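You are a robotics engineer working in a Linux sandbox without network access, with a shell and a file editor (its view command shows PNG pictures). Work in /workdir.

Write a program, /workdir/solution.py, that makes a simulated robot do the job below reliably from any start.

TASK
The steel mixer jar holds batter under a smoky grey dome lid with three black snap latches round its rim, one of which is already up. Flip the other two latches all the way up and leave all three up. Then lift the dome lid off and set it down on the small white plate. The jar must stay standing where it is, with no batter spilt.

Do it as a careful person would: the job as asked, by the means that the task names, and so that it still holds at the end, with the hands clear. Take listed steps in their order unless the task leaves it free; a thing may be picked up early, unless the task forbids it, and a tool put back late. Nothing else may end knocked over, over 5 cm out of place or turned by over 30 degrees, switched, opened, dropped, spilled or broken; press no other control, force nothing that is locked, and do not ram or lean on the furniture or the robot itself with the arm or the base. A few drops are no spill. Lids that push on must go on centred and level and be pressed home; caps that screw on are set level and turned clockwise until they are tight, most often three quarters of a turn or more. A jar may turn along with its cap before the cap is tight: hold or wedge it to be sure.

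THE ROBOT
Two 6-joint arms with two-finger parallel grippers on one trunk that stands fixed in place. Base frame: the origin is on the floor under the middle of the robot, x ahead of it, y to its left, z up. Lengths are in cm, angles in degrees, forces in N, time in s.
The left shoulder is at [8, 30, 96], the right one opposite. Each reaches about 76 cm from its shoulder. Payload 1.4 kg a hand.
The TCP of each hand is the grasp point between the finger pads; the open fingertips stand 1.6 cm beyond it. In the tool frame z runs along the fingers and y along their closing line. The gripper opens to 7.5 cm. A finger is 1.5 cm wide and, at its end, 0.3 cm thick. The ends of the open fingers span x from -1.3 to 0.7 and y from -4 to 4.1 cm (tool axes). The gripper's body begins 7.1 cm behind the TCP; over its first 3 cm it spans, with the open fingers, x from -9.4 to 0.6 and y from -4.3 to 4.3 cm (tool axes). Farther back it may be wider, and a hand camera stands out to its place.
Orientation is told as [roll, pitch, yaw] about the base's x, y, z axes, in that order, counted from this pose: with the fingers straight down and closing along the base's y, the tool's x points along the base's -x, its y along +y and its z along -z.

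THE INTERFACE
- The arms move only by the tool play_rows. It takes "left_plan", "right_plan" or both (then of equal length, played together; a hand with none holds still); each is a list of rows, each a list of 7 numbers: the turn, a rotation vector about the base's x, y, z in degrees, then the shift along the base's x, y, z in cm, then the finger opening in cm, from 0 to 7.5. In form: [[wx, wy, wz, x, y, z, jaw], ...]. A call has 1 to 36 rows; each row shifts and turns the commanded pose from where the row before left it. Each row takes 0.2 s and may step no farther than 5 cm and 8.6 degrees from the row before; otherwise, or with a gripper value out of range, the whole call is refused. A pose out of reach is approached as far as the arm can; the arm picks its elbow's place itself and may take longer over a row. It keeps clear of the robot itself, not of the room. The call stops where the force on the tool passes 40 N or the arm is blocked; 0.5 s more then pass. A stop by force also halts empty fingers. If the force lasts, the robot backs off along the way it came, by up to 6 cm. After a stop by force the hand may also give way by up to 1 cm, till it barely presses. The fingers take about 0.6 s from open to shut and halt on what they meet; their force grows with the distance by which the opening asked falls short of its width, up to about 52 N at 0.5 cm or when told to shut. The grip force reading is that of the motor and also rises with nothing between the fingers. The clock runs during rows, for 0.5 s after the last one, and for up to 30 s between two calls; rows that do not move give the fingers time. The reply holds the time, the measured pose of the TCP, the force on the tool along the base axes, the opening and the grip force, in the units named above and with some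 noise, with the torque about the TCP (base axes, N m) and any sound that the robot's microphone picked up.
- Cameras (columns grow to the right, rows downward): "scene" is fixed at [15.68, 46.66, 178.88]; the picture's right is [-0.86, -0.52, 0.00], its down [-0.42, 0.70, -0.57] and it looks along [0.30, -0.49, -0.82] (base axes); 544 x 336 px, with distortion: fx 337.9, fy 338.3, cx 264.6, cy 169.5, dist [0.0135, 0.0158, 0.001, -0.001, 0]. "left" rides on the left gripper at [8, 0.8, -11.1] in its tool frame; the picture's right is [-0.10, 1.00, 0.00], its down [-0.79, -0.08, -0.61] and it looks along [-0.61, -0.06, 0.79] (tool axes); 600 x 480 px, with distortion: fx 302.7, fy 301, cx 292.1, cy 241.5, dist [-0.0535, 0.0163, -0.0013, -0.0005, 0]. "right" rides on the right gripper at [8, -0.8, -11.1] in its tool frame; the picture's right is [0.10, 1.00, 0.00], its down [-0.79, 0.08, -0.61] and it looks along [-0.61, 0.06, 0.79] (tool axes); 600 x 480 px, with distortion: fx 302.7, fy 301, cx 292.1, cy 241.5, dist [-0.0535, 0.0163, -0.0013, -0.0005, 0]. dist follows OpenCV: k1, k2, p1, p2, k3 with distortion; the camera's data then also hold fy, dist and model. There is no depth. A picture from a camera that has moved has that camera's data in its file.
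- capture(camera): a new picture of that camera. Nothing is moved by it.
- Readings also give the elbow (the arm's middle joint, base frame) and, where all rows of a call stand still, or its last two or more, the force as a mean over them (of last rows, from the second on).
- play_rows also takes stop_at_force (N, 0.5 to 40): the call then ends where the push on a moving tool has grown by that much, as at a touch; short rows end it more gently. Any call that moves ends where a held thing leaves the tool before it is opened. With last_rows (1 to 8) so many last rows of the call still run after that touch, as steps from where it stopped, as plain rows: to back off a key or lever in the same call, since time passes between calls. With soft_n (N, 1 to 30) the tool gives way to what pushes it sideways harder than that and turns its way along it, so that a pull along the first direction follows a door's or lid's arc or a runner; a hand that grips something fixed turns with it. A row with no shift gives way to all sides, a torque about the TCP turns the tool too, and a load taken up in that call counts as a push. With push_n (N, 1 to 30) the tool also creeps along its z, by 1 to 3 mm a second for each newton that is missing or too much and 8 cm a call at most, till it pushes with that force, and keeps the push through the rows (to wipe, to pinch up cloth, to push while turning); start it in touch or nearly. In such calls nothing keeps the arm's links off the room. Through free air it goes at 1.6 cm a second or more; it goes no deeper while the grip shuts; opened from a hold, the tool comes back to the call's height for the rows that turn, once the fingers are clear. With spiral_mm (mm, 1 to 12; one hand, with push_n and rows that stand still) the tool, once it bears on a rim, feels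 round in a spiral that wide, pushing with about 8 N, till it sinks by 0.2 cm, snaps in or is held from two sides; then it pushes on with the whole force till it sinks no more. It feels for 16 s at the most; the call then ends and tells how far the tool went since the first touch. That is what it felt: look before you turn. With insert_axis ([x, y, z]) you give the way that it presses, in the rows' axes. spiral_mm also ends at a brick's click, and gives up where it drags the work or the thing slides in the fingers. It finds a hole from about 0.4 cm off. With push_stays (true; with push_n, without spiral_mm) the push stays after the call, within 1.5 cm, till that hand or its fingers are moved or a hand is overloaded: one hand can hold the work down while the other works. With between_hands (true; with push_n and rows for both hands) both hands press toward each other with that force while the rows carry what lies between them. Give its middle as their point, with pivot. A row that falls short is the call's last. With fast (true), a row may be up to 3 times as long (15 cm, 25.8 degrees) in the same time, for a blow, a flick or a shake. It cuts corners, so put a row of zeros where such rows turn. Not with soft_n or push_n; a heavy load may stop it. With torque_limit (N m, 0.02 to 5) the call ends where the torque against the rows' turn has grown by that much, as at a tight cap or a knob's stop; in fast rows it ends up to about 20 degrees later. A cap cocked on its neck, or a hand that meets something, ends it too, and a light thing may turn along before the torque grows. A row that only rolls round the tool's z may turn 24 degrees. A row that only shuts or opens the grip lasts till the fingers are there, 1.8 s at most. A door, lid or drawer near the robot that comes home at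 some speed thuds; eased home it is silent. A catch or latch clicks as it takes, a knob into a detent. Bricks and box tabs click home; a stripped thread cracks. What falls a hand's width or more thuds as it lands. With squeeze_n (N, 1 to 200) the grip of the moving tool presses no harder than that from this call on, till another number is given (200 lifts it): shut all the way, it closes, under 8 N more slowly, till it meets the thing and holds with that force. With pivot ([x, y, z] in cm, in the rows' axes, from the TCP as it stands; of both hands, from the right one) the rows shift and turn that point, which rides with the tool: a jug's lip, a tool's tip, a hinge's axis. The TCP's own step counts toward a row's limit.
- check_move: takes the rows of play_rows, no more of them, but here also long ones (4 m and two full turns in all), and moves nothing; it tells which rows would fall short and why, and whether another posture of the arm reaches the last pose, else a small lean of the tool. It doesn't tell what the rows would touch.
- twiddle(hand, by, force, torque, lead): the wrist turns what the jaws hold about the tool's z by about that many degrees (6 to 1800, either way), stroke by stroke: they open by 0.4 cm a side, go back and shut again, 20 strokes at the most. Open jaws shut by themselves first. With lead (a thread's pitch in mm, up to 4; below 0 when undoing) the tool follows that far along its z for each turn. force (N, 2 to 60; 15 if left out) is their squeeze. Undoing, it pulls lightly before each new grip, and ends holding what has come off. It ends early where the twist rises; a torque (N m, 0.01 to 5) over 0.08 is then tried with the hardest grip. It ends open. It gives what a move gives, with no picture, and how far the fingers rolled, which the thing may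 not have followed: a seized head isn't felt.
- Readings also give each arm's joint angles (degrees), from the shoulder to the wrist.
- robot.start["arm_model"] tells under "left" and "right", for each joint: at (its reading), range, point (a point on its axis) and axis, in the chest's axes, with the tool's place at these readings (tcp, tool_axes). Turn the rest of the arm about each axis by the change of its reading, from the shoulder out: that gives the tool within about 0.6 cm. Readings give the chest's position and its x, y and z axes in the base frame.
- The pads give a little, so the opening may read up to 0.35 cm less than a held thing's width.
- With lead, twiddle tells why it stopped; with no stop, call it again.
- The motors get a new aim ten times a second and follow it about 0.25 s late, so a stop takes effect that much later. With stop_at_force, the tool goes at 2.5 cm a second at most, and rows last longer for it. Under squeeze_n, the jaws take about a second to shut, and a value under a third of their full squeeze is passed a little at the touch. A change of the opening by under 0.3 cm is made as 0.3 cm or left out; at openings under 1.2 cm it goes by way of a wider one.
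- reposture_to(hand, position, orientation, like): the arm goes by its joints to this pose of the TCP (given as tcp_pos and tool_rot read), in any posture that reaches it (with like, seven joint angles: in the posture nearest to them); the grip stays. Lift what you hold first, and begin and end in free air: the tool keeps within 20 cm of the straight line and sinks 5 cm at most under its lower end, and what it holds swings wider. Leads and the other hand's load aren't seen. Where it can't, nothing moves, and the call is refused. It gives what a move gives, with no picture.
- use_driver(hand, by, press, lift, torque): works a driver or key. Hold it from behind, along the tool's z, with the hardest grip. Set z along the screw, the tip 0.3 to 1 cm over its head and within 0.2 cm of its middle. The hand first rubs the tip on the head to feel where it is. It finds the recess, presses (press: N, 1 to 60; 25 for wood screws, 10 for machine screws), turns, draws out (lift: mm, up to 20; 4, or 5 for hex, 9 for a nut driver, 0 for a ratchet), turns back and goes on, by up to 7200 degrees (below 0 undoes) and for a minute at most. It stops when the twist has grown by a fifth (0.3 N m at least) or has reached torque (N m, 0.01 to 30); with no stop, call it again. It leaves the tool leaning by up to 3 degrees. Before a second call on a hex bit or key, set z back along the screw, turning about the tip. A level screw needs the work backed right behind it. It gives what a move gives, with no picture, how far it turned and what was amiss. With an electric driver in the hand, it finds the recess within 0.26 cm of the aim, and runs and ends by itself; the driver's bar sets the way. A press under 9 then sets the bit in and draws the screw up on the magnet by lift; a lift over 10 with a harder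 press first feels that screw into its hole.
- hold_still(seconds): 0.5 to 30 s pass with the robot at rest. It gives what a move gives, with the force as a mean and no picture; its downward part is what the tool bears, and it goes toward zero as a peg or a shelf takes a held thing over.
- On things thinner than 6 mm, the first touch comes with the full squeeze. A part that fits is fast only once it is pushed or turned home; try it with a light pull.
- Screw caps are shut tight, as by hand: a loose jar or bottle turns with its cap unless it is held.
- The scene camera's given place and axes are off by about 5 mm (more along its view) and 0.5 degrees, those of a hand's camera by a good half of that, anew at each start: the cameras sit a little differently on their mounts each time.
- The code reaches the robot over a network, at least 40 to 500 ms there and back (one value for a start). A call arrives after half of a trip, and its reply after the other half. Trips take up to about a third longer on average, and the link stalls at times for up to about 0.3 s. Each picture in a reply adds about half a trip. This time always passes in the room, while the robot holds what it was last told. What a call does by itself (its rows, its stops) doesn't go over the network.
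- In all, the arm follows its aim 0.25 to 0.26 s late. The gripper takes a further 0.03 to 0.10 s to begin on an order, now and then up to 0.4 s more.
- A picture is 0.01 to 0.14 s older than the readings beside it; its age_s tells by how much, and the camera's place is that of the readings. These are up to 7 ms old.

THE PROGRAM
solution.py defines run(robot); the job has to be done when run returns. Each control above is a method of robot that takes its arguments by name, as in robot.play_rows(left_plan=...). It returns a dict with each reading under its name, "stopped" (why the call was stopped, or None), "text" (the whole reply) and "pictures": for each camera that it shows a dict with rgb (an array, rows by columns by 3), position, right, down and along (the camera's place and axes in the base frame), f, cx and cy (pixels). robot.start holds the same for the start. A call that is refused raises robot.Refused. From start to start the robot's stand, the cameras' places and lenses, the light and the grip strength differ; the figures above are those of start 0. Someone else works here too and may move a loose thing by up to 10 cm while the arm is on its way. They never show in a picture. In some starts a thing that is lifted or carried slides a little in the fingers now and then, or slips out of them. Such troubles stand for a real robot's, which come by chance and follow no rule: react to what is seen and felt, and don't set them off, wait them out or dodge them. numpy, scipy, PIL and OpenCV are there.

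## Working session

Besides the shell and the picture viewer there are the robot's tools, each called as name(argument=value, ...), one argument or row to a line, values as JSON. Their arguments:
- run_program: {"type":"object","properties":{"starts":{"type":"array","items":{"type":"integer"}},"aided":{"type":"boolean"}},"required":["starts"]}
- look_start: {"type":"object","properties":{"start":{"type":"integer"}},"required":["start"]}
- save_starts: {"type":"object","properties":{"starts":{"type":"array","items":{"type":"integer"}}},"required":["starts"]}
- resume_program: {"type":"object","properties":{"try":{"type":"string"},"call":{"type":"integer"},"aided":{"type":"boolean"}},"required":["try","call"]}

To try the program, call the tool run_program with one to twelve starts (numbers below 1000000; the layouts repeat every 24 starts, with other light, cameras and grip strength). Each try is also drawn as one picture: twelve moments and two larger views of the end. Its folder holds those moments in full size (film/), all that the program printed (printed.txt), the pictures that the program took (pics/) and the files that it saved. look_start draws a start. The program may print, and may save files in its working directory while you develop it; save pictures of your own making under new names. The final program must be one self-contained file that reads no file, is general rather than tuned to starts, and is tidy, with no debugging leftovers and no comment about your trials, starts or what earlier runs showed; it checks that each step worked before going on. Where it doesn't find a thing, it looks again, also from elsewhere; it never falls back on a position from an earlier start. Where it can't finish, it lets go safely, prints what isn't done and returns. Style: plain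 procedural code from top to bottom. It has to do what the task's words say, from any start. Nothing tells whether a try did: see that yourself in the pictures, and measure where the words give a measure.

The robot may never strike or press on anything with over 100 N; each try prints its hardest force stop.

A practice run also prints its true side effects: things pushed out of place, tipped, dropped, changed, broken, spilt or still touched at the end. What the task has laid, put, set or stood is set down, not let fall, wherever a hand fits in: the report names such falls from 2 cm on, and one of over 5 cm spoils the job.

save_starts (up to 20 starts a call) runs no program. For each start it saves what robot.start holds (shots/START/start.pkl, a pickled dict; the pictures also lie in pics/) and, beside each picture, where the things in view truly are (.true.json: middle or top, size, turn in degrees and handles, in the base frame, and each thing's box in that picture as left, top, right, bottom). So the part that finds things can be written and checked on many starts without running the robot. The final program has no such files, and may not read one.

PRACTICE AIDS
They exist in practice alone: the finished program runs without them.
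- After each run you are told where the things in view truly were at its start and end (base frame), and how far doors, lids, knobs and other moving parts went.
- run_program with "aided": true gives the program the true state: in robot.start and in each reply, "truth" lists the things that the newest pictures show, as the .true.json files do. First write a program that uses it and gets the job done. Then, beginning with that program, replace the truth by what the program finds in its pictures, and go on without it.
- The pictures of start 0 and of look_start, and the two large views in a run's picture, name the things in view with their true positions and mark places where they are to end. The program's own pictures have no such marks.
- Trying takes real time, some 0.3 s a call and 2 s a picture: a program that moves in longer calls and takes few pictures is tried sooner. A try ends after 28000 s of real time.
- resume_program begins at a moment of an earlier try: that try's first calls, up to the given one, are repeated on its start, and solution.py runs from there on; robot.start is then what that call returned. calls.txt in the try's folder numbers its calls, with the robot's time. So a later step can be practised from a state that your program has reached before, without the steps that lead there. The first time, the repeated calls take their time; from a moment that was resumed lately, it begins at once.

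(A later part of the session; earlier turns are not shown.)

View /workdir/runs/024_start207/film.png

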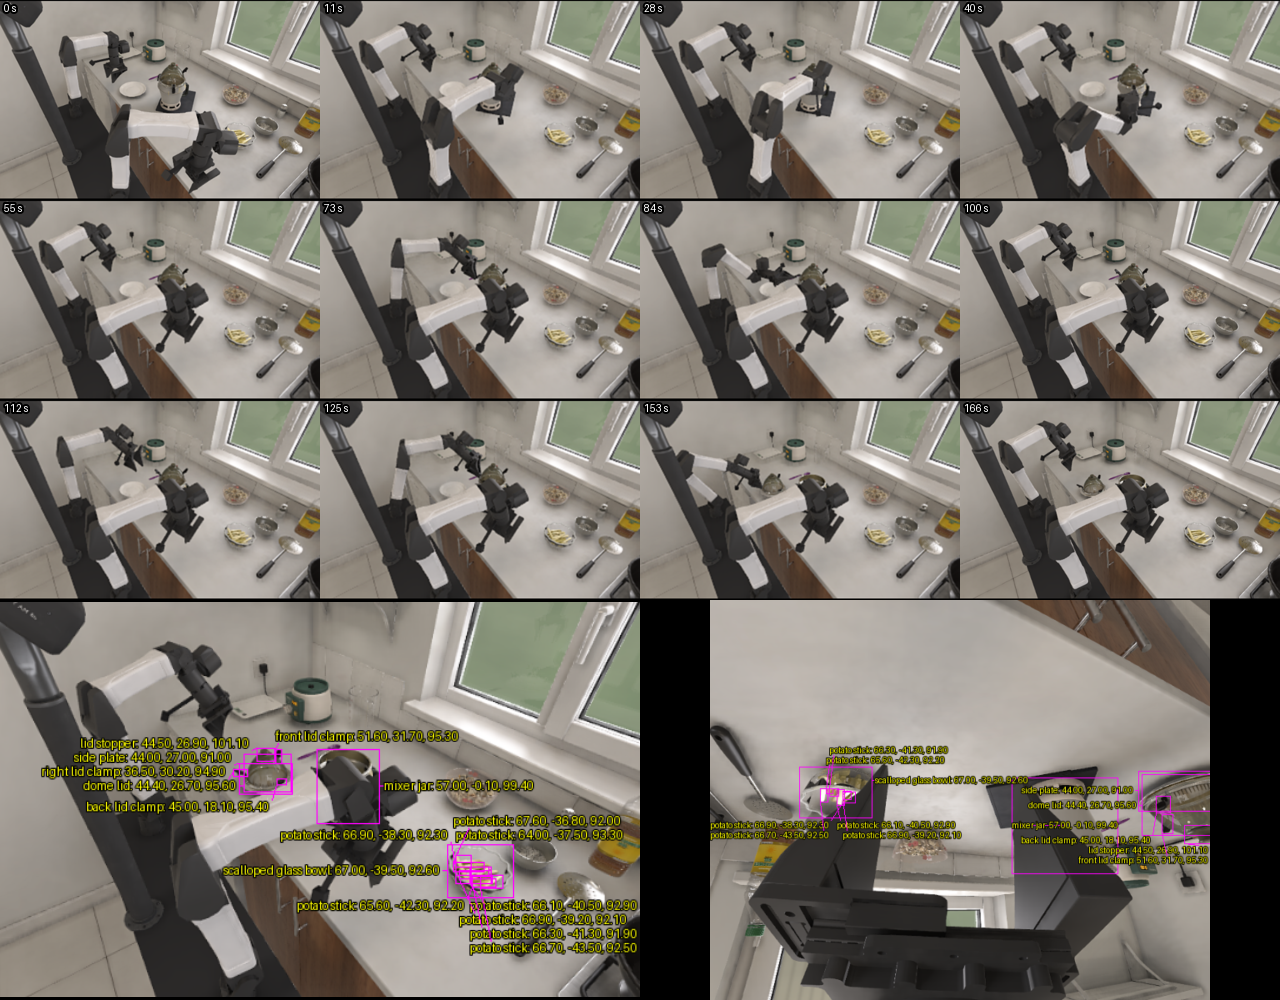

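View /workdir/runs/024_start208/film.png

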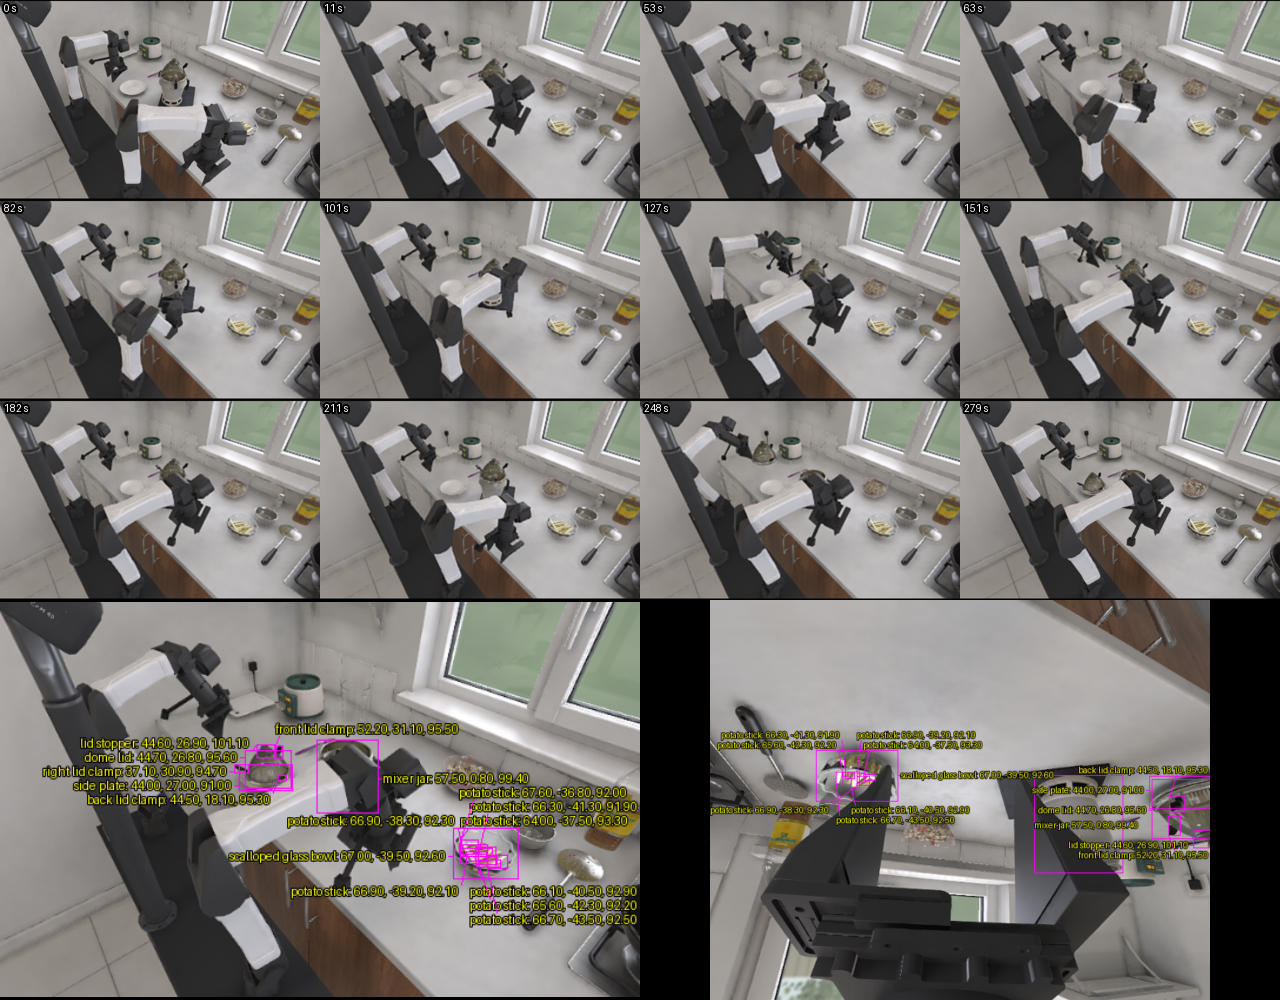

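```bash
cd /workdir; cut -c1-110 runs/024_start208/calls.txt | head -160
```

```text
1 2.2 s play_rows
2 2.4 s capture
3 5.0 s play_rows
4 5.2 s capture
5 5.7 s capture
6 10.7 s capture
7 24.2 s capture
8 39.4 s play_rows
9 39.6 s capture
10 39.9 s capture
11 41.8 s play_rows
12 52.8 s play_rows
13 53.0 s capture
14 53.3 s capture
15 55.4 s play_rows
16 58.0 s check_move
17 60.3 s play_rows
18 60.5 s capture
19 63.5 s play_rows
20 63.7 s capture
21 65.7 s play_rows
22 65.9 s capture
23 67.7 s play_rows
24 67.8 s capture
25 69.4 s play_rows
26 69.6 s capture
27 71.4 s play_rows
28 72.7 s play_rows
29 72.9 s capture
30 74.6 s play_rows
31 74.8 s capture
32 76.4 s play_rows
33 76.6 s capture
34 78.1 s play_rows
35 79.2 s play_rows
36 82.5 s play_rows
37 82.7 s capture
38 84.3 s play_rows
39 84.5 s capture
40 86.5 s play_rows
41 88.7 s play_rows
42 88.9 s capture
43 91.6 s play_rows
44 91.8 s capture
45 94.0 s play_rows
46 94.2 s capture
47 96.0 s play_rows
48 96.2 s capture
49 97.8 s play_rows
50 101.1 s play_rows
51 101.3 s capture
52 105.1 s play_rows
53 105.2 s check_move
54 107.5 s play_rows
55 107.7 s capture
56 111.2 s play_rows
57 111.4 s capture
58 113.2 s play_rows
59 113.4 s capture
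60 115.3 s play_rows
61 115.5 s capture
62 117.1 s play_rows
63 117.2 s capture
64 119.0 s play_rows
65 120.3 s play_rows
66 120.5 s capture
67 122.2 s play_rows
68 122.3 s capture
69 124.1 s play_rows
70 124.3 s capture
71 125.8 s play_rows
72 127.1 s play_rows
73 130.6 s play_rows
74 130.8 s capture
75 132.3 s play_rows
76 132.5 s capture
77 134.4 s play_rows
78 136.7 s play_rows
79 136.9 s capture
80 139.7 s play_rows
81 139.9 s capture
82 142.1 s play_rows
83 142.3 s capture
84 144.1 s play_rows
85 144.3 s capture
86 145.9 s play_rows
87 146.1 s capture
88 147.8 s play_rows
89 151.1 s play_rows
90 151.3 s capture
91 155.4 s play_rows
92 155.6 s capture
93 156.7 s capture
94 160.0 s capture
95 163.1 s capture
96 167.4 s capture
97 181.9 s capture
98 197.2 s play_rows
99 197.4 s capture
100 197.7 s capture
101 199.7 s play_rows
102 211.0 s play_rows
103 211.2 s capture
104 211.5 s capture
105 213.5 s play_rows
106 216.9 s check_move
107 219.2 s play_rows
108 219.4 s capture
109 221.0 s check_move
110 222.9 s play_rows
111 223.1 s capture
112 225.1 s play_rows
113 225.2 s capture
114 227.0 s play_rows
115 227.2 s capture
116 229.0 s play_rows
117 229.2 s capture
118 230.8 s play_rows
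119 231.0 s capture
120 232.5 s play_rows
121 232.7 s capture
122 234.5 s play_rows
123 234.7 s capture
124 236.8 s play_rows
125 238.3 s play_rows
126 239.8 s play_rows
127 241.3 s play_rows
128 241.5 s capture
129 243.2 s check_move
130 247.5 s play_rows
131 249.6 s play_rows
132 249.8 s capture
133 253.1 s check_move
134 254.6 s play_rows
135 254.7 s capture
136 257.4 s play_rows
137 257.6 s capture
138 261.0 s play_rows
139 261.2 s capture
140 264.2 s play_rows
141 265.5 s play_rows
142 266.8 s play_rows
143 268.1 s play_rows
144 269.4 s play_rows
145 271.3 s play_rows
146 272.6 s play_rows
147 272.8 s capture
148 275.8 s play_rows
149 276.0 s capture
150 278.7 s play_rows
```

run_program(
  starts=[3012,4517,7733,12058,25419,40871,66302,91144,150237,333410,572986,840155],
  aided=false,
)

```text
start 3012: the program ran to its end; ended at 194 s after 129 calls; force stops 0; side effects: none; picture: runs/025_start3012/film.png
truly, at the start (base frame, cm): back lid clamp middle [51.7, -10.9, 107.8], turned to -0.0 degrees (shut 0.0, open 115.0); right lid clamp middle [51.8, 3.0, 107.8], turned to -0.0 degrees (shut 0.0, open 115.0); mixer jar middle [57.4, -4.3, 99.4], turned -13.0 degrees; side plate middle [44.0, 22.0, 91.0], turned -90.0 degrees; potato stick middle [64.0, -42.5, 93.3], turned 58.0 degrees; purple spoon middle [69.9, 27.2, 90.7], turned -6.0 degrees; dome lid middle [56.0, -4.0, 111.7], turned -13.0 degrees; potato stick middle [65.6, -47.3, 92.2], turned -17.0 degrees; potato stick middle [66.1, -45.5, 92.9], turned -2.0 degrees; potato stick middle [66.7, -48.5, 92.5], turned -5.0 degrees; lid stopper middle [56.3, -4.1, 117.1], turned -13.0 degrees; potato stick middle [66.9, -43.3, 92.3], turned -23.0 degrees; potato stick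 middle [66.9, -44.2, 92.1], turned -20.0 degrees; scalloped glass bowl middle [67.0, -44.5, 92.6], turned -90.0 degrees
truly, at the end (base frame, cm): back lid clamp middle [44.7, 13.0, 95.4], turned to 114.1 degrees (shut 0.0, open 115.0); right lid clamp middle [36.7, 25.4, 94.8], turned to 114.2 degrees (shut 0.0, open 115.0); mixer jar middle [57.4, -4.2, 99.4], turned -13.0 degrees; lid stopper middle [44.5, 21.9, 101.1], turned 21.0 degrees; dome lid middle [44.5, 21.7, 95.6], turned 21.0 degrees; side plate middle [44.0, 22.0, 91.0], turned -90.0 degrees; front lid clamp middle [51.8, 26.4, 95.3], turned to 113.4 degrees (shut 0.0, open 115.0); potato stick middle [64.0, -42.5, 93.3], turned 58.0 degrees; potato stick middle [66.1, -45.5, 92.9], turned -2.0 degrees; potato stick middle [66.9, -43.3, 92.3], turned -23.0 degrees; potato stick middle [65.6, -47.3, 92.2], turned -17.0 degrees; potato stick middle [66.9, -44.2, 92.1], turned -20.0 degrees; potato stick middle [67.6, -41.8, 92.0], turned -22.0 degrees; scalloped glass bowl middle [67.0, -44.5, 92.6], turned -90.0 degrees; potato stick middle [66.3, -46.3, 91.9], turned -15.0 degrees; potato stick middle [67.5, -45.5, 92.1], turned -19.0 degrees
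truly, parts that move: back lid clamp turns from 0 (shut) to 115 (open) degrees: -0 at the start, -0 to 115 on the way, 114.1 at the end; right lid clamp turns from 0 (shut) to 115 (open) degrees: -0 at the start, -0 to 115 on the way, 114.2 at the end; front lid clamp turns from 0 (shut) to 115 (open) degrees: 114.8 at the start, 113.4 to 114.8 on the way, 113.4 at the end
Done: the three latches are up and the lid lies on the plate.

start 4517: the program ran to its end; ended at 195 s after 123 calls; force stops 0; side effects: none; picture: runs/025_start4517/film.png
truly, at the start (base frame, cm): back lid clamp middle [51.7, -5.9, 107.8], turned to -0.0 degrees (shut 0.0, open 115.0); right lid clamp middle [51.8, 8.0, 107.8], turned to -0.0 degrees (shut 0.0, open 115.0); mixer jar middle [57.4, 0.7, 99.4], turned -13.0 degrees; side plate middle [44.0, 27.0, 91.0], turned -90.0 degrees; dome lid middle [56.0, 1.0, 111.7], turned -13.0 degrees; lid stopper middle [56.3, 0.9, 117.1], turned -13.0 degrees; potato stick middle [64.0, -37.5, 93.3], turned 58.0 degrees; purple spoon middle [69.9, 32.2, 90.7], turned -6.0 degrees; potato stick middle [65.6, -42.3, 92.2], turned -17.0 degrees; potato stick middle [66.1, -40.5, 92.9], turned -2.0 degrees; black board middle [62.0, 1.9, 90.4], turned -50.0 degrees; potato stick middle [66.7, -43.5, 92.5], turned -5.0 degrees; potato stick middle [66.3, -41.3, 91.9], turned -15.0 degrees; potato stick middle [66.9, -39.2, 92.1], turned -20.0 degrees; potato stick middle [66.9, -38.3, 92.3], turned -23.0 degrees
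truly, at the end (base frame, cm): back lid clamp middle [45.2, 18.0, 95.4], turned to 114.0 degrees (shut 0.0, open 115.0); right lid clamp middle [36.7, 30.1, 94.7], turned to 114.2 degrees (shut 0.0, open 115.0); mixer jar middle [57.4, 0.5, 99.4], turned -14.0 degrees; lid stopper middle [44.6, 26.9, 101.1], turned 23.0 degrees; dome lid middle [44.6, 26.6, 95.6], turned 23.0 degrees; side plate middle [44.0, 27.0, 91.0], turned -89.0 degrees; front lid clamp middle [51.7, 31.6, 95.4], turned to 113.3 degrees (shut 0.0, open 115.0); potato stick middle [64.0, -37.5, 93.3], turned 58.0 degrees; potato stick middle [66.1, -40.5, 92.9], turned -2.0 degrees; potato stick middle [65.6, -42.3, 92.2], turned -17.0 degrees; potato stick middle [66.9, -38.3, 92.3], turned -23.0 degrees; potato stick middle [66.9, -39.2, 92.1], turned -20.0 degrees; potato stick middle [66.3, -41.3, 91.9], turned -15.0 degrees; scalloped glass bowl middle [67.0, -39.5, 92.6], turned -90.0 degrees; potato stick middle [67.6, -36.8, 92.0], turned -22.0 degrees; potato stick middle [66.7, -43.5, 92.5], turned -5.0 degrees
truly, parts that move: back lid clamp turns from 0 (shut) to 115 (open) degrees: -0 at the start, -0 to 115 on the way, 114 at the end; right lid clamp turns from 0 (shut) to 115 (open) degrees: -0 at the start, -0 to 115 on the way, 114.2 at the end; front lid clamp turns from 0 (shut) to 115 (open) degrees: 114.8 at the start, 113.3 to 114.8 on the way, 113.3 at the end
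Done: the three latches are up and the lid lies on the plate.

start 7733: the program ran to its end; ended at 156 s after 123 calls; force stops 0; side effects: none; picture: runs/025_start7733/film.png
truly, at the start (base frame, cm): back lid clamp middle [51.7, -5.9, 107.8], turned to -0.0 degrees (shut 0.0, open 115.0); right lid clamp middle [51.8, 8.0, 107.8], turned to -0.0 degrees (shut 0.0, open 115.0); mixer jar middle [57.4, 0.7, 99.4], turned -13.0 degrees; side plate middle [44.0, 27.0, 91.0], turned -90.0 degrees; dome lid middle [56.0, 1.0, 111.7], turned -13.0 degrees; lid stopper middle [56.3, 0.9, 117.1], turned -13.0 degrees; potato stick middle [64.0, -37.5, 93.3], turned 58.0 degrees; purple spoon middle [69.9, 32.2, 90.7], turned -6.0 degrees; potato stick middle [65.6, -42.3, 92.2], turned -17.0 degrees; potato stick middle [66.1, -40.5, 92.9], turned -2.0 degrees; black board middle [62.0, 1.9, 90.4], turned -50.0 degrees; potato stick middle [66.7, -43.5, 92.5], turned -5.0 degrees; potato stick middle [66.9, -39.2, 92.1], turned -20.0 degrees; potato stick middle [66.9, -38.3, 92.3], turned -23.0 degrees
truly, at the end (base frame, cm): back lid clamp middle [45.3, 18.1, 95.3], turned to 114.3 degrees (shut 0.0, open 115.0); right lid clamp middle [36.8, 30.3, 94.7], turned to 113.9 degrees (shut 0.0, open 115.0); mixer jar middle [57.5, 0.5, 99.4], turned -14.0 degrees; lid stopper middle [44.6, 26.9, 101.1], turned 23.0 degrees; dome lid middle [44.7, 26.8, 95.6], turned 23.0 degrees; side plate middle [44.0, 26.9, 91.0], turned -89.0 degrees; front lid clamp middle [51.8, 31.7, 95.5], turned to 113.6 degrees (shut 0.0, open 115.0); potato stick middle [64.0, -37.5, 93.3], turned 58.0 degrees; potato stick middle [66.1, -40.5, 92.9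], turned -2.0 degrees; potato stick middle [65.6, -42.3, 92.2], turned -17.0 degrees; potato stick middle [66.9, -38.3, 92.3], turned -23.0 degrees; potato stick middle [66.9, -39.2, 92.1], turned -20.0 degrees; potato stick middle [66.3, -41.3, 91.9], turned -15.0 degrees; scalloped glass bowl middle [67.0, -39.5, 92.6], turned -90.0 degrees; potato stick middle [66.7, -43.5, 92.5], turned -5.0 degrees; potato stick middle [67.5, -40.5, 92.1], turned -19.0 degrees
truly, parts that move: back lid clamp turns from 0 (shut) to 115 (open) degrees: -0 at the start, -0 to 115 on the way, 114.3 at the end; right lid clamp turns from 0 (shut) to 115 (open) degrees: -0 at the start, -0 to 115 on the way, 113.9 at the end; front lid clamp turns from 0 (shut) to 115 (open) degrees: 114.8 at the start, 113.6 to 114.8 on the way, 113.6 at the end
Done: the three latches are up and the lid lies on the plate.

start 12058: the program ran to its end; ended at 158 s after 125 calls; force stops 0; side effects: none; picture: runs/025_start12058/film.png
truly, at the start (base frame, cm): back lid clamp middle [51.7, -10.9, 107.8], turned to -0.0 degrees (shut 0.0, open 115.0); right lid clamp middle [51.8, 3.0, 107.8], turned to -0.0 degrees (shut 0.0, open 115.0); mixer jar middle [57.4, -4.3, 99.4], turned -13.0 degrees; side plate middle [44.0, 22.0, 91.0], turned -90.0 degrees; potato stick middle [64.0, -42.5, 93.3], turned 58.0 degrees; potato stick middle [65.6, -47.3, 92.2], turned -17.0 degrees; potato stick middle [66.1, -45.5, 92.9], turned -2.0 degrees; purple spoon middle [69.9, 27.2, 90.7], turned -6.0 degrees; dome lid middle [56.0, -4.0, 111.7], turned -13.0 degrees; potato stick middle [66.3, -46.3, 91.9], turned -15.0 degrees; potato stick middle [66.7, -48.5, 92.5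], turned -5.0 degrees; potato stick middle [66.9, -43.3, 92.3], turned -23.0 degrees; potato stick middle [66.9, -44.2, 92.1], turned -20.0 degrees; scalloped glass bowl middle [67.0, -44.5, 92.6], turned -90.0 degrees; potato stick middle [67.5, -45.5, 92.1], turned -19.0 degrees; potato stick middle [67.2, -48.9, 91.0], turned -2.0 degrees
truly, at the end (base frame, cm): back lid clamp middle [45.1, 13.2, 95.3], turned to 114.4 degrees (shut 0.0, open 115.0); right lid clamp middle [36.8, 25.4, 94.8], turned to 114.5 degrees (shut 0.0, open 115.0); mixer jar middle [57.3, -4.4, 99.4], turned -12.0 degrees; lid stopper middle [44.6, 22.0, 101.1], turned 22.0 degrees; dome lid middle [44.7, 21.8, 95.6], turned 22.0 degrees; side plate middle [44.0, 22.0, 91.0], turned -90.0 degrees; front lid clamp middle [51.8, 26.7, 95.4], turned to 113.8 degrees (shut 0.0, open 115.0); potato stick middle [64.0, -42.5, 93.3], turned 58.0 degrees; potato stick middle [66.1, -45.5, 92.9], turned -2.0 degrees; potato stick middle [66.9, -43.3, 92.3], turned -23.0 degrees; potato stick middle [66.9, -44.2, 92.1], turned -20.0 degrees; potato stick middle [65.6, -47.3, 92.2], turned -17.0 degrees; potato stick middle [67.6, -41.8, 92.0], turned -22.0 degrees; scalloped glass bowl middle [67.0, -44.5, 92.6], turned -90.0 degrees; potato stick middle [66.3, -46.3, 91.9], turned -15.0 degrees; potato stick middle [67.5, -45.5, 92.1], turned -19.0 degrees
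truly, parts that move: back lid clamp turns from 0 (shut) to 115 (open) degrees: -0 at the start, -0 to 115 on the way, 114.4 at the end; right lid clamp turns from 0 (shut) to 115 (open) degrees: -0 at the start, -0 to 115 on the way, 114.5 at the end; front lid clamp turns from 0 (shut) to 115 (open) degrees: 114.8 at the start, 113.8 to 114.8 on the way, 113.8 at the end
Done: the three latches are up and the lid lies on the plate.

start 25419: the program ran to its end; ended at 172 s after 132 calls; force stops 0; side effects: none; picture: runs/025_start25419/film.png
truly, at the start (base frame, cm): back lid clamp middle [56.7, -5.9, 107.8], turned to -0.0 degrees (shut 0.0, open 115.0); right lid clamp middle [56.8, 8.0, 107.8], turned to -0.0 degrees (shut 0.0, open 115.0); mixer jar middle [62.4, 0.7, 99.4], turned -13.0 degrees; side plate middle [49.0, 27.0, 91.0], turned -90.0 degrees; right pot cupboard door middle [38.9, -32.4, 51.0], turned to 0.0 degrees (shut 0.0, open 108.0); potato stick middle [69.0, -37.5, 93.3], turned 58.0 degrees; potato stick middle [71.1, -40.5, 92.9], turned -2.0 degrees; potato stick middle [70.6, -42.3, 92.2], turned -17.0 degrees; left pot cupboard door middle [38.9, 12.4, 51.0], turned to 0.0 degrees (shut 0.0, open 108.0); scalloped glass bowl middle [72.0, -39.5, 92.6], turned -90.0 degrees; potato stick middle [71.7, -43.5, 92.5], turned -5.0 degrees; potato stick middle [74.1, -38.2, 92.3], turned -21.0 degrees
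truly, at the end (base frame, cm): back lid clamp middle [49.7, 17.9, 95.4], turned to 114.2 degrees (shut 0.0, open 115.0); right lid clamp middle [41.8, 30.4, 94.8], turned to 114.2 degrees (shut 0.0, open 115.0); mixer jar middle [62.3, 0.6, 99.4], turned -15.0 degrees; lid stopper middle [49.6, 26.8, 101.1], turned 20.0 degrees; dome lid middle [49.5, 26.6, 95.6], turned 20.0 degrees; side plate middle [49.0, 27.0, 91.0], turned -90.0 degrees; front lid clamp middle [56.9, 31.2, 95.3], turned to 113.3 degrees (shut 0.0, open 115.0); potato stick middle [69.0, -37.5, 93.3], turned 58.0 degrees; potato stick middle [71.1, -40.5, 92.9], turned -2.0 degrees; potato stick middle [70.6, -42.3, 92.2], turned -17.0 degrees; potato stick middle [71.9, -38.3, 92.3], turned -23.0 degrees; potato stick middle [71.9, -39.2, 92.1], turned -20.0 degrees; potato stick middle [71.3, -41.3, 91.9], turned -15.0 degrees; scalloped glass bowl middle [72.0, -39.5, 92.6], turned -90.0 degrees; potato stick middle [71.7, -43.5, 92.5], turned -5.0 degrees; potato stick middle [72.5, -40.5, 92.1], turned -19.0 degrees
truly, parts that move: back lid clamp turns from 0 (shut) to 115 (open) degrees: -0 at the start, -0 to 115 on the way, 114.2 at the end; right lid clamp turns from 0 (shut) to 115 (open) degrees: -0 at the start, -0 to 115 on the way, 114.2 at the end; right pot cupboard door turns from 0 (shut) to 108 (open) degrees: 0 at the start, 0 to 0 on the way, 0 at the end; left pot cupboard door turns from 0 (shut) to 108 (open) degrees: 0 at the start, 0 to 0 on the way, 0 at the end; front lid clamp turns from 0 (shut) to 115 (open) degrees: 114.8 at the start, 113.3 to 114.8 on the way, 113.3 at the end
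Done: the three latches are up and the lid lies on the plate.

start 40871: the program ran to its end; ended at 158 s after 125 calls; force stops 0; side effects: none; picture: runs/025_start40871/film.png
truly, at the start (base frame, cm): back lid clamp middle [51.7, -5.9, 107.8], turned to -0.0 degrees (shut 0.0, open 115.0); right lid clamp middle [51.8, 8.0, 107.8], turned to -0.0 degrees (shut 0.0, open 115.0); mixer jar middle [57.4, 0.7, 99.4], turned -13.0 degrees; side plate middle [44.0, 27.0, 91.0], turned -90.0 degrees; dome lid middle [56.0, 1.0, 111.7], turned -13.0 degrees; lid stopper middle [56.3, 0.9, 117.1], turned -13.0 degrees; potato stick middle [64.0, -37.5, 93.3], turned 58.0 degrees; purple spoon middle [69.9, 32.2, 90.7], turned -6.0 degrees; potato stick middle [65.6, -42.3, 92.2], turned -17.0 degrees; potato stick middle [66.1, -40.5, 92.9], turned -2.0 degrees; potato stick middle [66.7, -43.5, 92.5], turned -5.0 degrees; black board middle [62.0, 1.9, 90.4], turned -50.0 degrees; scalloped glass bowl middle [67.0, -39.5, 92.6], turned -90.0 degrees
truly, at the end (base frame, cm): back lid clamp middle [45.0, 18.2, 95.3], turned to 114.4 degrees (shut 0.0, open 115.0); right lid clamp middle [36.8, 30.5, 94.8], turned to 114.6 degrees (shut 0.0, open 115.0); mixer jar middle [57.2, 0.5, 99.4], turned -13.0 degrees; lid stopper middle [44.6, 27.0, 101.1], turned 22.0 degrees; dome lid middle [44.6, 26.9, 95.6], turned 22.0 degrees; side plate middle [44.0, 27.0, 91.0], turned -90.0 degrees; front lid clamp middle [51.8, 31.7, 95.4], turned to 113.6 degrees (shut 0.0, open 115.0); potato stick middle [64.0, -37.5, 93.3], turned 58.0 degrees; potato stick middle [66.1, -40.5, 92.9], turned -2.0 degrees; potato stick middle [65.6, -42.3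, 92.2], turned -17.0 degrees; potato stick middle [66.9, -38.3, 92.3], turned -23.0 degrees; potato stick middle [66.9, -39.2, 92.1], turned -20.0 degrees; potato stick middle [66.3, -41.3, 91.9], turned -15.0 degrees; scalloped glass bowl middle [67.0, -39.5, 92.6], turned -90.0 degrees; potato stick middle [66.7, -43.5, 92.5], turned -5.0 degrees; potato stick middle [67.5, -40.5, 92.1], turned -19.0 degrees
truly, parts that move: back lid clamp turns from 0 (shut) to 115 (open) degrees: -0 at the start, -0 to 115 on the way, 114.4 at the end; right lid clamp turns from 0 (shut) to 115 (open) degrees: -0 at the start, -0 to 115 on the way, 114.6 at the end; front lid clamp turns from 0 (shut) to 115 (open) degrees: 114.8 at the start, 113.6 to 114.8 on the way, 113.6 at the end
Done: the three latches are up and the lid lies on the plate.

start 66302: the program ran to its end; ended at 154 s after 127 calls; force stops 0; side effects: none; picture: runs/025_start66302/film.png
truly, at the start (base frame, cm): back lid clamp middle [51.7, -5.9, 107.8], turned to -0.0 degrees (shut 0.0, open 115.0); right lid clamp middle [51.8, 8.0, 107.8], turned to -0.0 degrees (shut 0.0, open 115.0); mixer jar middle [57.4, 0.7, 99.4], turned -13.0 degrees; side plate middle [44.0, 27.0, 91.0], turned -90.0 degrees; dome lid middle [56.0, 1.0, 111.7], turned -13.0 degrees; lid stopper middle [56.3, 0.9, 117.1], turned -13.0 degrees; potato stick middle [64.0, -37.5, 93.3], turned 58.0 degrees; purple spoon middle [69.9, 32.2, 90.7], turned -6.0 degrees; potato stick middle [65.6, -42.3, 92.2], turned -17.0 degrees; potato stick middle [66.1, -40.5, 92.9], turned -2.0 degrees; black board middle [62.0, 1.9, 90.4], turned -50.0 degrees; potato stick middle [66.7, -43.5, 92.5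], turned -5.0 degrees
truly, at the end (base frame, cm): back lid clamp middle [44.9, 18.3, 95.2], turned to 114.4 degrees (shut 0.0, open 115.0); right lid clamp middle [36.6, 30.5, 94.9], turned to 114.6 degrees (shut 0.0, open 115.0); mixer jar middle [57.5, 0.8, 99.4], turned -13.0 degrees; lid stopper middle [44.5, 27.0, 101.1], turned 22.0 degrees; dome lid middle [44.5, 26.9, 95.6], turned 22.0 degrees; side plate middle [44.0, 27.0, 91.0], turned -90.0 degrees; front lid clamp middle [51.7, 31.7, 95.4], turned to 113.7 degrees (shut 0.0, open 115.0); potato stick middle [64.0, -37.5, 93.3], turned 58.0 degrees; potato stick middle [66.1, -40.5, 92.9], turned -2.0 degrees; potato stick middle [65.6, -42.3, 92.2], turned -17.0 degrees; potato stick middle [66.9, -38.3, 92.3], turned -23.0 degrees; potato stick middle [66.9, -39.2, 92.1], turned -20.0 degrees; potato stick middle [66.3, -41.3, 91.9], turned -15.0 degrees; scalloped glass bowl middle [67.0, -39.5, 92.6], turned -90.0 degrees; potato stick middle [67.6, -36.8, 92.0], turned -22.0 degrees; potato stick middle [66.7, -43.5, 92.5], turned -5.0 degrees
truly, parts that move: back lid clamp turns from 0 (shut) to 115 (open) degrees: -0 at the start, -0 to 115 on the way, 114.4 at the end; right lid clamp turns from 0 (shut) to 115 (open) degrees: -0 at the start, -0 to 115 on the way, 114.6 at the end; front lid clamp turns from 0 (shut) to 115 (open) degrees: 114.8 at the start, 113.7 to 114.8 on the way, 113.7 at the end
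Done: the three latches are up and the lid lies on the plate.

start 91144: the program ran to its end; ended at 156 s after 129 calls; force stops 0; side effects: none; picture: runs/025_start91144/film.png
truly, at the start (base frame, cm): back lid clamp middle [51.7, -5.9, 107.8], turned to -0.0 degrees (shut 0.0, open 115.0); right lid clamp middle [51.8, 8.0, 107.8], turned to -0.0 degrees (shut 0.0, open 115.0); mixer jar middle [57.4, 0.7, 99.4], turned -13.0 degrees; side plate middle [44.0, 27.0, 91.0], turned -90.0 degrees; dome lid middle [56.0, 1.0, 111.7], turned -13.0 degrees; lid stopper middle [56.3, 0.9, 117.1], turned -13.0 degrees; potato stick middle [64.0, -37.5, 93.3], turned 58.0 degrees; purple spoon middle [69.9, 32.2, 90.7], turned -6.0 degrees; potato stick middle [66.1, -40.5, 92.9], turned -2.0 degrees; black board middle [62.0, 1.9, 90.4], turned -50.0 degrees
truly, at the end (base frame, cm): back lid clamp middle [44.2, 18.1, 95.3], turned to 114.3 degrees (shut 0.0, open 115.0); right lid clamp middle [36.9, 30.9, 94.8], turned to 114.4 degrees (shut 0.0, open 115.0); mixer jar middle [57.5, 0.8, 99.4], turned -16.0 degrees; lid stopper middle [44.5, 26.9, 101.1], turned 17.0 degrees; dome lid middle [44.5, 26.8, 95.6], turned 17.0 degrees; side plate middle [44.0, 27.0, 91.0], turned -90.0 degrees; front lid clamp middle [52.0, 31.0, 95.3], turned to 113.3 degrees (shut 0.0, open 115.0); potato stick middle [64.0, -37.5, 93.3], turned 58.0 degrees; potato stick middle [66.1, -40.5, 92.9], turned -2.0 degrees; potato stick middle [65.6, -42.3, 92.2], turned -17.0 degrees; potato stick middle [66.9, -38.3, 92.3], turned -23.0 degrees; potato stick middle [66.9, -39.2, 92.1], turned -20.0 degrees; potato stick middle [66.3, -41.3, 91.9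], turned -15.0 degrees; scalloped glass bowl middle [67.0, -39.5, 92.6], turned -90.0 degrees; potato stick middle [67.6, -36.8, 92.0], turned -22.0 degrees; potato stick middle [66.7, -43.5, 92.5], turned -5.0 degrees
truly, parts that move: back lid clamp turns from 0 (shut) to 115 (open) degrees: -0 at the start, -0 to 115 on the way, 114.3 at the end; right lid clamp turns from 0 (shut) to 115 (open) degrees: -0 at the start, -0 to 115 on the way, 114.4 at the end; front lid clamp turns from 0 (shut) to 115 (open) degrees: 114.8 at the start, 113.3 to 114.8 on the way, 113.3 at the end
Done: the three latches are up and the lid lies on the plate.

start 150237: the program ran to its end; ended at 183 s after 123 calls; force stops 0; side effects: none; picture: runs/025_start150237/film.png
truly, at the start (base frame, cm): back lid clamp middle [51.7, -5.9, 107.8], turned to -0.0 degrees (shut 0.0, open 115.0); right lid clamp middle [51.8, 8.0, 107.8], turned to -0.0 degrees (shut 0.0, open 115.0); mixer jar middle [57.4, 0.7, 99.4], turned -13.0 degrees; side plate middle [44.0, 27.0, 91.0], turned -90.0 degrees; dome lid middle [56.0, 1.0, 111.7], turned -13.0 degrees; lid stopper middle [56.3, 0.9, 117.1], turned -13.0 degrees; purple spoon middle [69.9, 32.2, 90.7], turned -6.0 degrees; potato stick middle [64.0, -37.5, 93.3], turned 58.0 degrees; potato stick middle [65.6, -42.3, 92.2], turned -17.0 degrees; black board middle [62.0, 1.9, 90.4], turned -50.0 degrees; potato stick middle [66.1, -40.5, 92.9], turned -2.0 degrees; potato stick middle [66.7, -43.5, 92.5], turned -5.0 degrees
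truly, at the end (base frame, cm): back lid clamp middle [44.6, 18.1, 95.3], turned to 114.3 degrees (shut 0.0, open 115.0); right lid clamp middle [36.7, 30.7, 94.9], turned to 114.2 degrees (shut 0.0, open 115.0); mixer jar middle [57.4, 0.6, 99.4], turned -13.0 degrees; lid stopper middle [44.5, 27.0, 101.1], turned 20.0 degrees; dome lid middle [44.5, 26.8, 95.6], turned 20.0 degrees; side plate middle [44.0, 27.0, 91.0], turned -90.0 degrees; front lid clamp middle [51.8, 31.4, 95.3], turned to 113.5 degrees (shut 0.0, open 115.0); potato stick middle [64.0, -37.5, 93.3], turned 58.0 degrees; potato stick middle [66.1, -40.5, 92.9], turned -2.0 degrees; potato stick middle [65.6, -42.3, 92.2], turned -17.0 degrees; potato stick middle [66.9, -38.3, 92.3], turned -23.0 degrees; potato stick middle [66.9, -39.2, 92.1], turned -20.0 degrees; potato stick middle [66.3, -41.3, 91.9], turned -15.0 degrees; scalloped glass bowl middle [67.0, -39.5, 92.6], turned -90.0 degrees; potato stick middle [67.6, -36.8, 92.0], turned -22.0 degrees; potato stick middle [66.7, -43.5, 92.5], turned -5.0 degrees
truly, parts that move: back lid clamp turns from 0 (shut) to 115 (open) degrees: -0 at the start, -0 to 115 on the way, 114.3 at the end; right lid clamp turns from 0 (shut) to 115 (open) degrees: -0 at the start, -0 to 115 on the way, 114.2 at the end; front lid clamp turns from 0 (shut) to 115 (open) degrees: 114.8 at the start, 113.5 to 114.8 on the way, 113.5 at the end
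Done: the three latches are up and the lid lies on the plate.

start 333410: the program ran to its end; ended at 165 s after 129 calls; force stops 0; side effects: none; picture: runs/025_start333410/film.png
truly, at the start (base frame, cm): back lid clamp middle [51.7, -5.9, 107.8], turned to -0.0 degrees (shut 0.0, open 115.0); right lid clamp middle [51.8, 8.0, 107.8], turned to -0.0 degrees (shut 0.0, open 115.0); mixer jar middle [57.4, 0.7, 99.4], turned -13.0 degrees; side plate middle [44.0, 27.0, 91.0], turned -90.0 degrees; dome lid middle [56.0, 1.0, 111.7], turned -13.0 degrees; lid stopper middle [56.3, 0.9, 117.1], turned -13.0 degrees; potato stick middle [64.0, -37.5, 93.3], turned 58.0 degrees; purple spoon middle [69.9, 32.2, 90.7], turned -6.0 degrees; potato stick middle [65.6, -42.3, 92.2], turned -17.0 degrees; potato stick middle [66.1, -40.5, 92.9], turned -2.0 degrees; black board middle [62.0, 1.9, 90.4], turned -50.0 degrees; potato stick middle [66.7, -43.5, 92.5], turned -5.0 degrees
truly, at the end (base frame, cm): back lid clamp middle [45.3, 18.1, 95.4], turned to 114.3 degrees (shut 0.0, open 115.0); right lid clamp middle [36.8, 30.2, 94.7], turned to 114.4 degrees (shut 0.0, open 115.0); mixer jar middle [57.3, 0.6, 99.4], turned -14.0 degrees; lid stopper middle [44.6, 27.0, 101.1], turned 23.0 degrees; dome lid middle [44.7, 26.8, 95.6], turned 23.0 degrees; side plate middle [44.0, 27.0, 91.0], turned -90.0 degrees; front lid clamp middle [51.8, 31.7, 95.4], turned to 113.7 degrees (shut 0.0, open 115.0); potato stick middle [64.0, -37.5, 93.3], turned 58.0 degrees; potato stick middle [66.1, -40.5, 92.9], turned -2.0 degrees; potato stick middle [65.6, -42.3, 92.2], turned -17.0 degrees; potato stick middle [66.9, -38.3, 92.3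], turned -23.0 degrees; potato stick middle [66.9, -39.2, 92.1], turned -20.0 degrees; potato stick middle [66.3, -41.3, 91.9], turned -15.0 degrees; scalloped glass bowl middle [67.0, -39.5, 92.6], turned -90.0 degrees; potato stick middle [67.6, -36.8, 92.0], turned -22.0 degrees; potato stick middle [66.7, -43.5, 92.5], turned -5.0 degrees
truly, parts that move: back lid clamp turns from 0 (shut) to 115 (open) degrees: -0 at the start, -0 to 115 on the way, 114.3 at the end; right lid clamp turns from 0 (shut) to 115 (open) degrees: -0 at the start, -0 to 115 on the way, 114.4 at the end; front lid clamp turns from 0 (shut) to 115 (open) degrees: 114.8 at the start, 113.7 to 114.8 on the way, 113.7 at the end
Done: the three latches are up and the lid lies on the plate.

start 572986: the program ran to its end; ended at 164 s after 123 calls; force stops 0; side effects: none; picture: runs/025_start572986/film.png
truly, at the start (base frame, cm): back lid clamp middle [51.7, -10.9, 107.8], turned to -0.0 degrees (shut 0.0, open 115.0); right lid clamp middle [51.8, 3.0, 107.8], turned to -0.0 degrees (shut 0.0, open 115.0); mixer jar middle [57.4, -4.3, 99.4], turned -13.0 degrees; side plate middle [44.0, 22.0, 91.0], turned -90.0 degrees; potato stick middle [64.0, -42.5, 93.3], turned 58.0 degrees; potato stick middle [65.6, -47.3, 92.2], turned -17.0 degrees; potato stick middle [66.1, -45.5, 92.9], turned -2.0 degrees; purple spoon middle [69.9, 27.2, 90.7], turned -6.0 degrees; dome lid middle [56.0, -4.0, 111.7], turned -13.0 degrees; potato stick middle [66.7, -48.5, 92.5], turned -5.0 degrees; potato stick middle [66.9, -43.3, 92.3], turned -23.0 degrees; potato stick middle [66.9, -44.2, 92.1], turned -20.0 degrees; scalloped glass bowl middle [67.0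, -44.5, 92.6], turned -90.0 degrees; potato stick middle [67.5, -45.5, 92.1], turned -19.0 degrees; potato stick middle [67.6, -41.8, 92.0], turned -22.0 degrees; lid stopper middle [56.3, -4.1, 117.1], turned -13.0 degrees
truly, at the end (base frame, cm): back lid clamp middle [44.9, 13.2, 95.3], turned to 114.4 degrees (shut 0.0, open 115.0); right lid clamp middle [36.5, 25.3, 94.9], turned to 114.6 degrees (shut 0.0, open 115.0); mixer jar middle [57.3, -4.4, 99.4], turned -13.0 degrees; lid stopper middle [44.5, 22.0, 101.1], turned 22.0 degrees; dome lid middle [44.4, 21.8, 95.6], turned 22.0 degrees; side plate middle [44.0, 22.0, 91.0], turned -90.0 degrees; front lid clamp middle [51.5, 26.8, 95.3], turned to 113.6 degrees (shut 0.0, open 115.0); potato stick middle [64.0, -42.5, 93.3], turned 58.0 degrees; potato stick middle [66.1, -45.5, 92.9], turned -2.0 degrees; potato stick middle [66.9, -43.3, 92.3], turned -23.0 degrees; potato stick middle [66.9, -44.2, 92.1], turned -20.0 degrees; potato stick middle [65.6, -47.3, 92.2], turned -17.0 degrees; potato stick middle [67.6, -41.8, 92.0], turned -22.0 degrees; scalloped glass bowl middle [67.0, -44.5, 92.6], turned -90.0 degrees; potato stick middle [66.3, -46.3, 91.9], turned -15.0 degrees; potato stick middle [67.5, -45.5, 92.1], turned -19.0 degrees
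truly, parts that move: back lid clamp turns from 0 (shut) to 115 (open) degrees: -0 at the start, -0 to 115 on the way, 114.4 at the end; right lid clamp turns from 0 (shut) to 115 (open) degrees: -0 at the start, -0 to 115 on the way, 114.6 at the end; front lid clamp turns from 0 (shut) to 115 (open) degrees: 114.8 at the start, 113.6 to 114.8 on the way, 113.6 at the end
Done: the three latches are up and the lid lies on the plate.

start 840155: the program ran to its end; ended at 168 s after 126 calls; force stops 0; side effects: none; picture: runs/025_start840155/film.png
truly, at the start (base frame, cm): back lid clamp middle [51.7, -5.9, 107.8], turned to -0.0 degrees (shut 0.0, open 115.0); right lid clamp middle [51.8, 8.0, 107.8], turned to -0.0 degrees (shut 0.0, open 115.0); mixer jar middle [57.4, 0.7, 99.4], turned -13.0 degrees; side plate middle [44.0, 27.0, 91.0], turned -90.0 degrees; potato stick middle [66.1, -40.5, 92.9], turned -2.0 degrees; potato stick middle [66.7, -43.5, 92.5], turned -5.0 degrees
truly, at the end (base frame, cm): back lid clamp middle [45.5, 18.2, 95.3], turned to 114.4 degrees (shut 0.0, open 115.0); right lid clamp middle [36.9, 30.2, 94.6], turned to 114.5 degrees (shut 0.0, open 115.0); mixer jar middle [57.1, 0.4, 99.4], turned -13.0 degrees; lid stopper middle [44.7, 27.0, 101.1], turned 24.0 degrees; dome lid middle [44.9, 26.9, 95.6], turned 24.0 degrees; side plate middle [44.0, 27.0, 91.0], turned -90.0 degrees; front lid clamp middle [51.9, 31.9, 95.6], turned to 113.6 degrees (shut 0.0, open 115.0); potato stick middle [64.0, -37.5, 93.3], turned 58.0 degrees; potato stick middle [66.1, -40.5, 92.9], turned -2.0 degrees; potato stick middle [65.6, -42.3, 92.2], turned -17.0 degrees; potato stick middle [66.9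, -38.3, 92.3], turned -23.0 degrees; potato stick middle [66.9, -39.2, 92.1], turned -20.0 degrees; potato stick middle [66.3, -41.3, 91.9], turned -15.0 degrees; scalloped glass bowl middle [67.0, -39.5, 92.6], turned -90.0 degrees; potato stick middle [67.6, -36.8, 92.0], turned -22.0 degrees; potato stick middle [66.7, -43.5, 92.5], turned -5.0 degrees
truly, parts that move: back lid clamp turns from 0 (shut) to 115 (open) degrees: -0 at the start, -0 to 115 on the way, 114.4 at the end; right lid clamp turns from 0 (shut) to 115 (open) degrees: -0 at the start, -0 to 115 on the way, 114.5 at the end; front lid clamp turns from 0 (shut) to 115 (open) degrees: 114.8 at the start, 113.6 to 114.8 on the way, 113.6 at the end
Done: the three latches are up and the lid lies on the plate.
```

```bash
cd /workdir; cmp solution.py runs/025_start840155/solution.py && cmp solution.py runs/024_start200/solution.py && echo "same file in both runs"; cat runs/02[45]_start*/printed.txt | sort | uniq -c
```

```text
same file in both runs
     24 Done: the three latches are up and the lid lies on the plate.
```

View /workdir/runs/025_start25419/film.png

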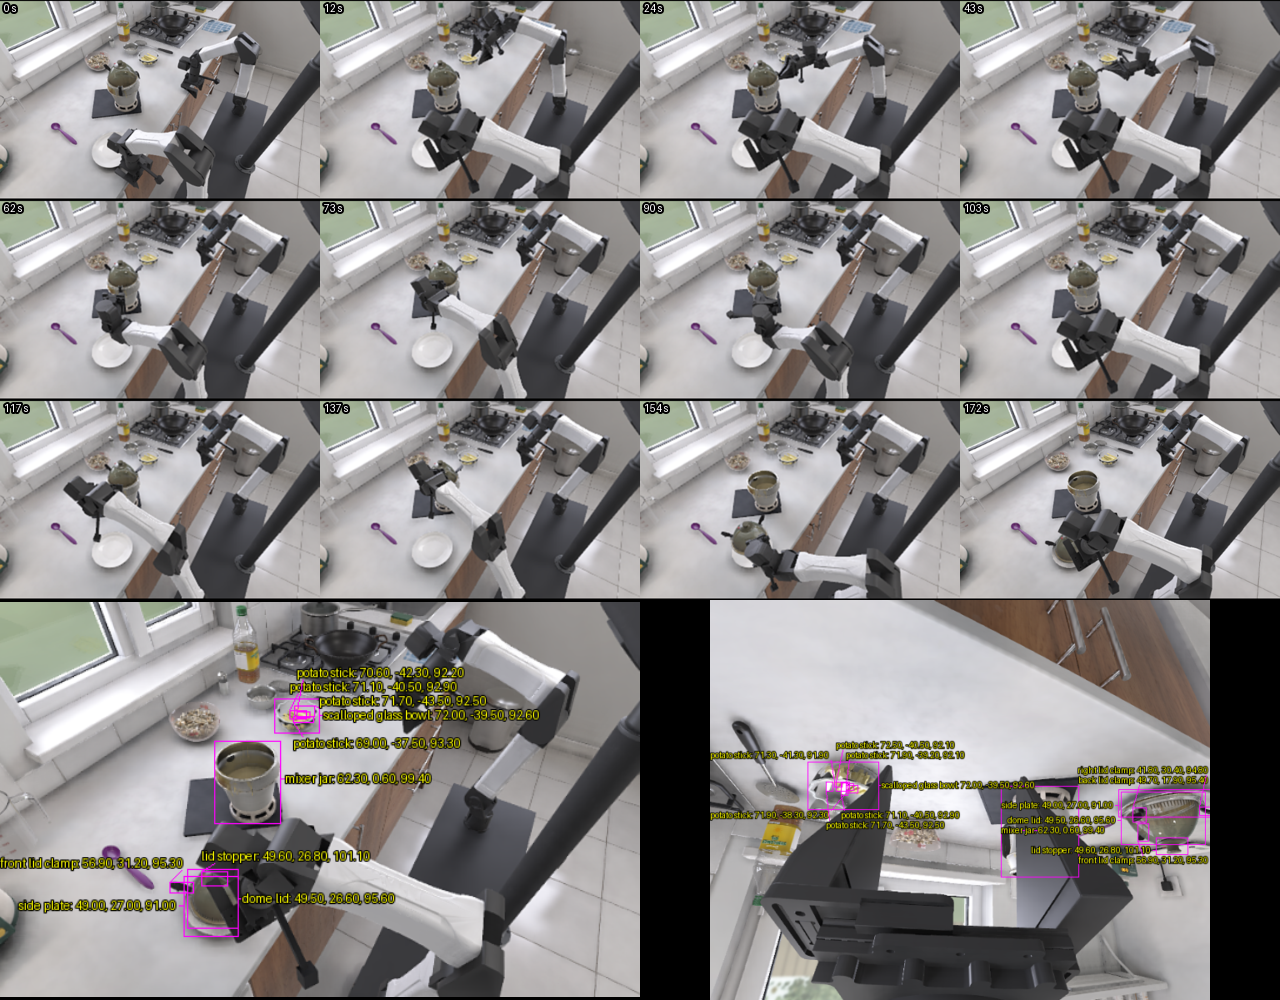

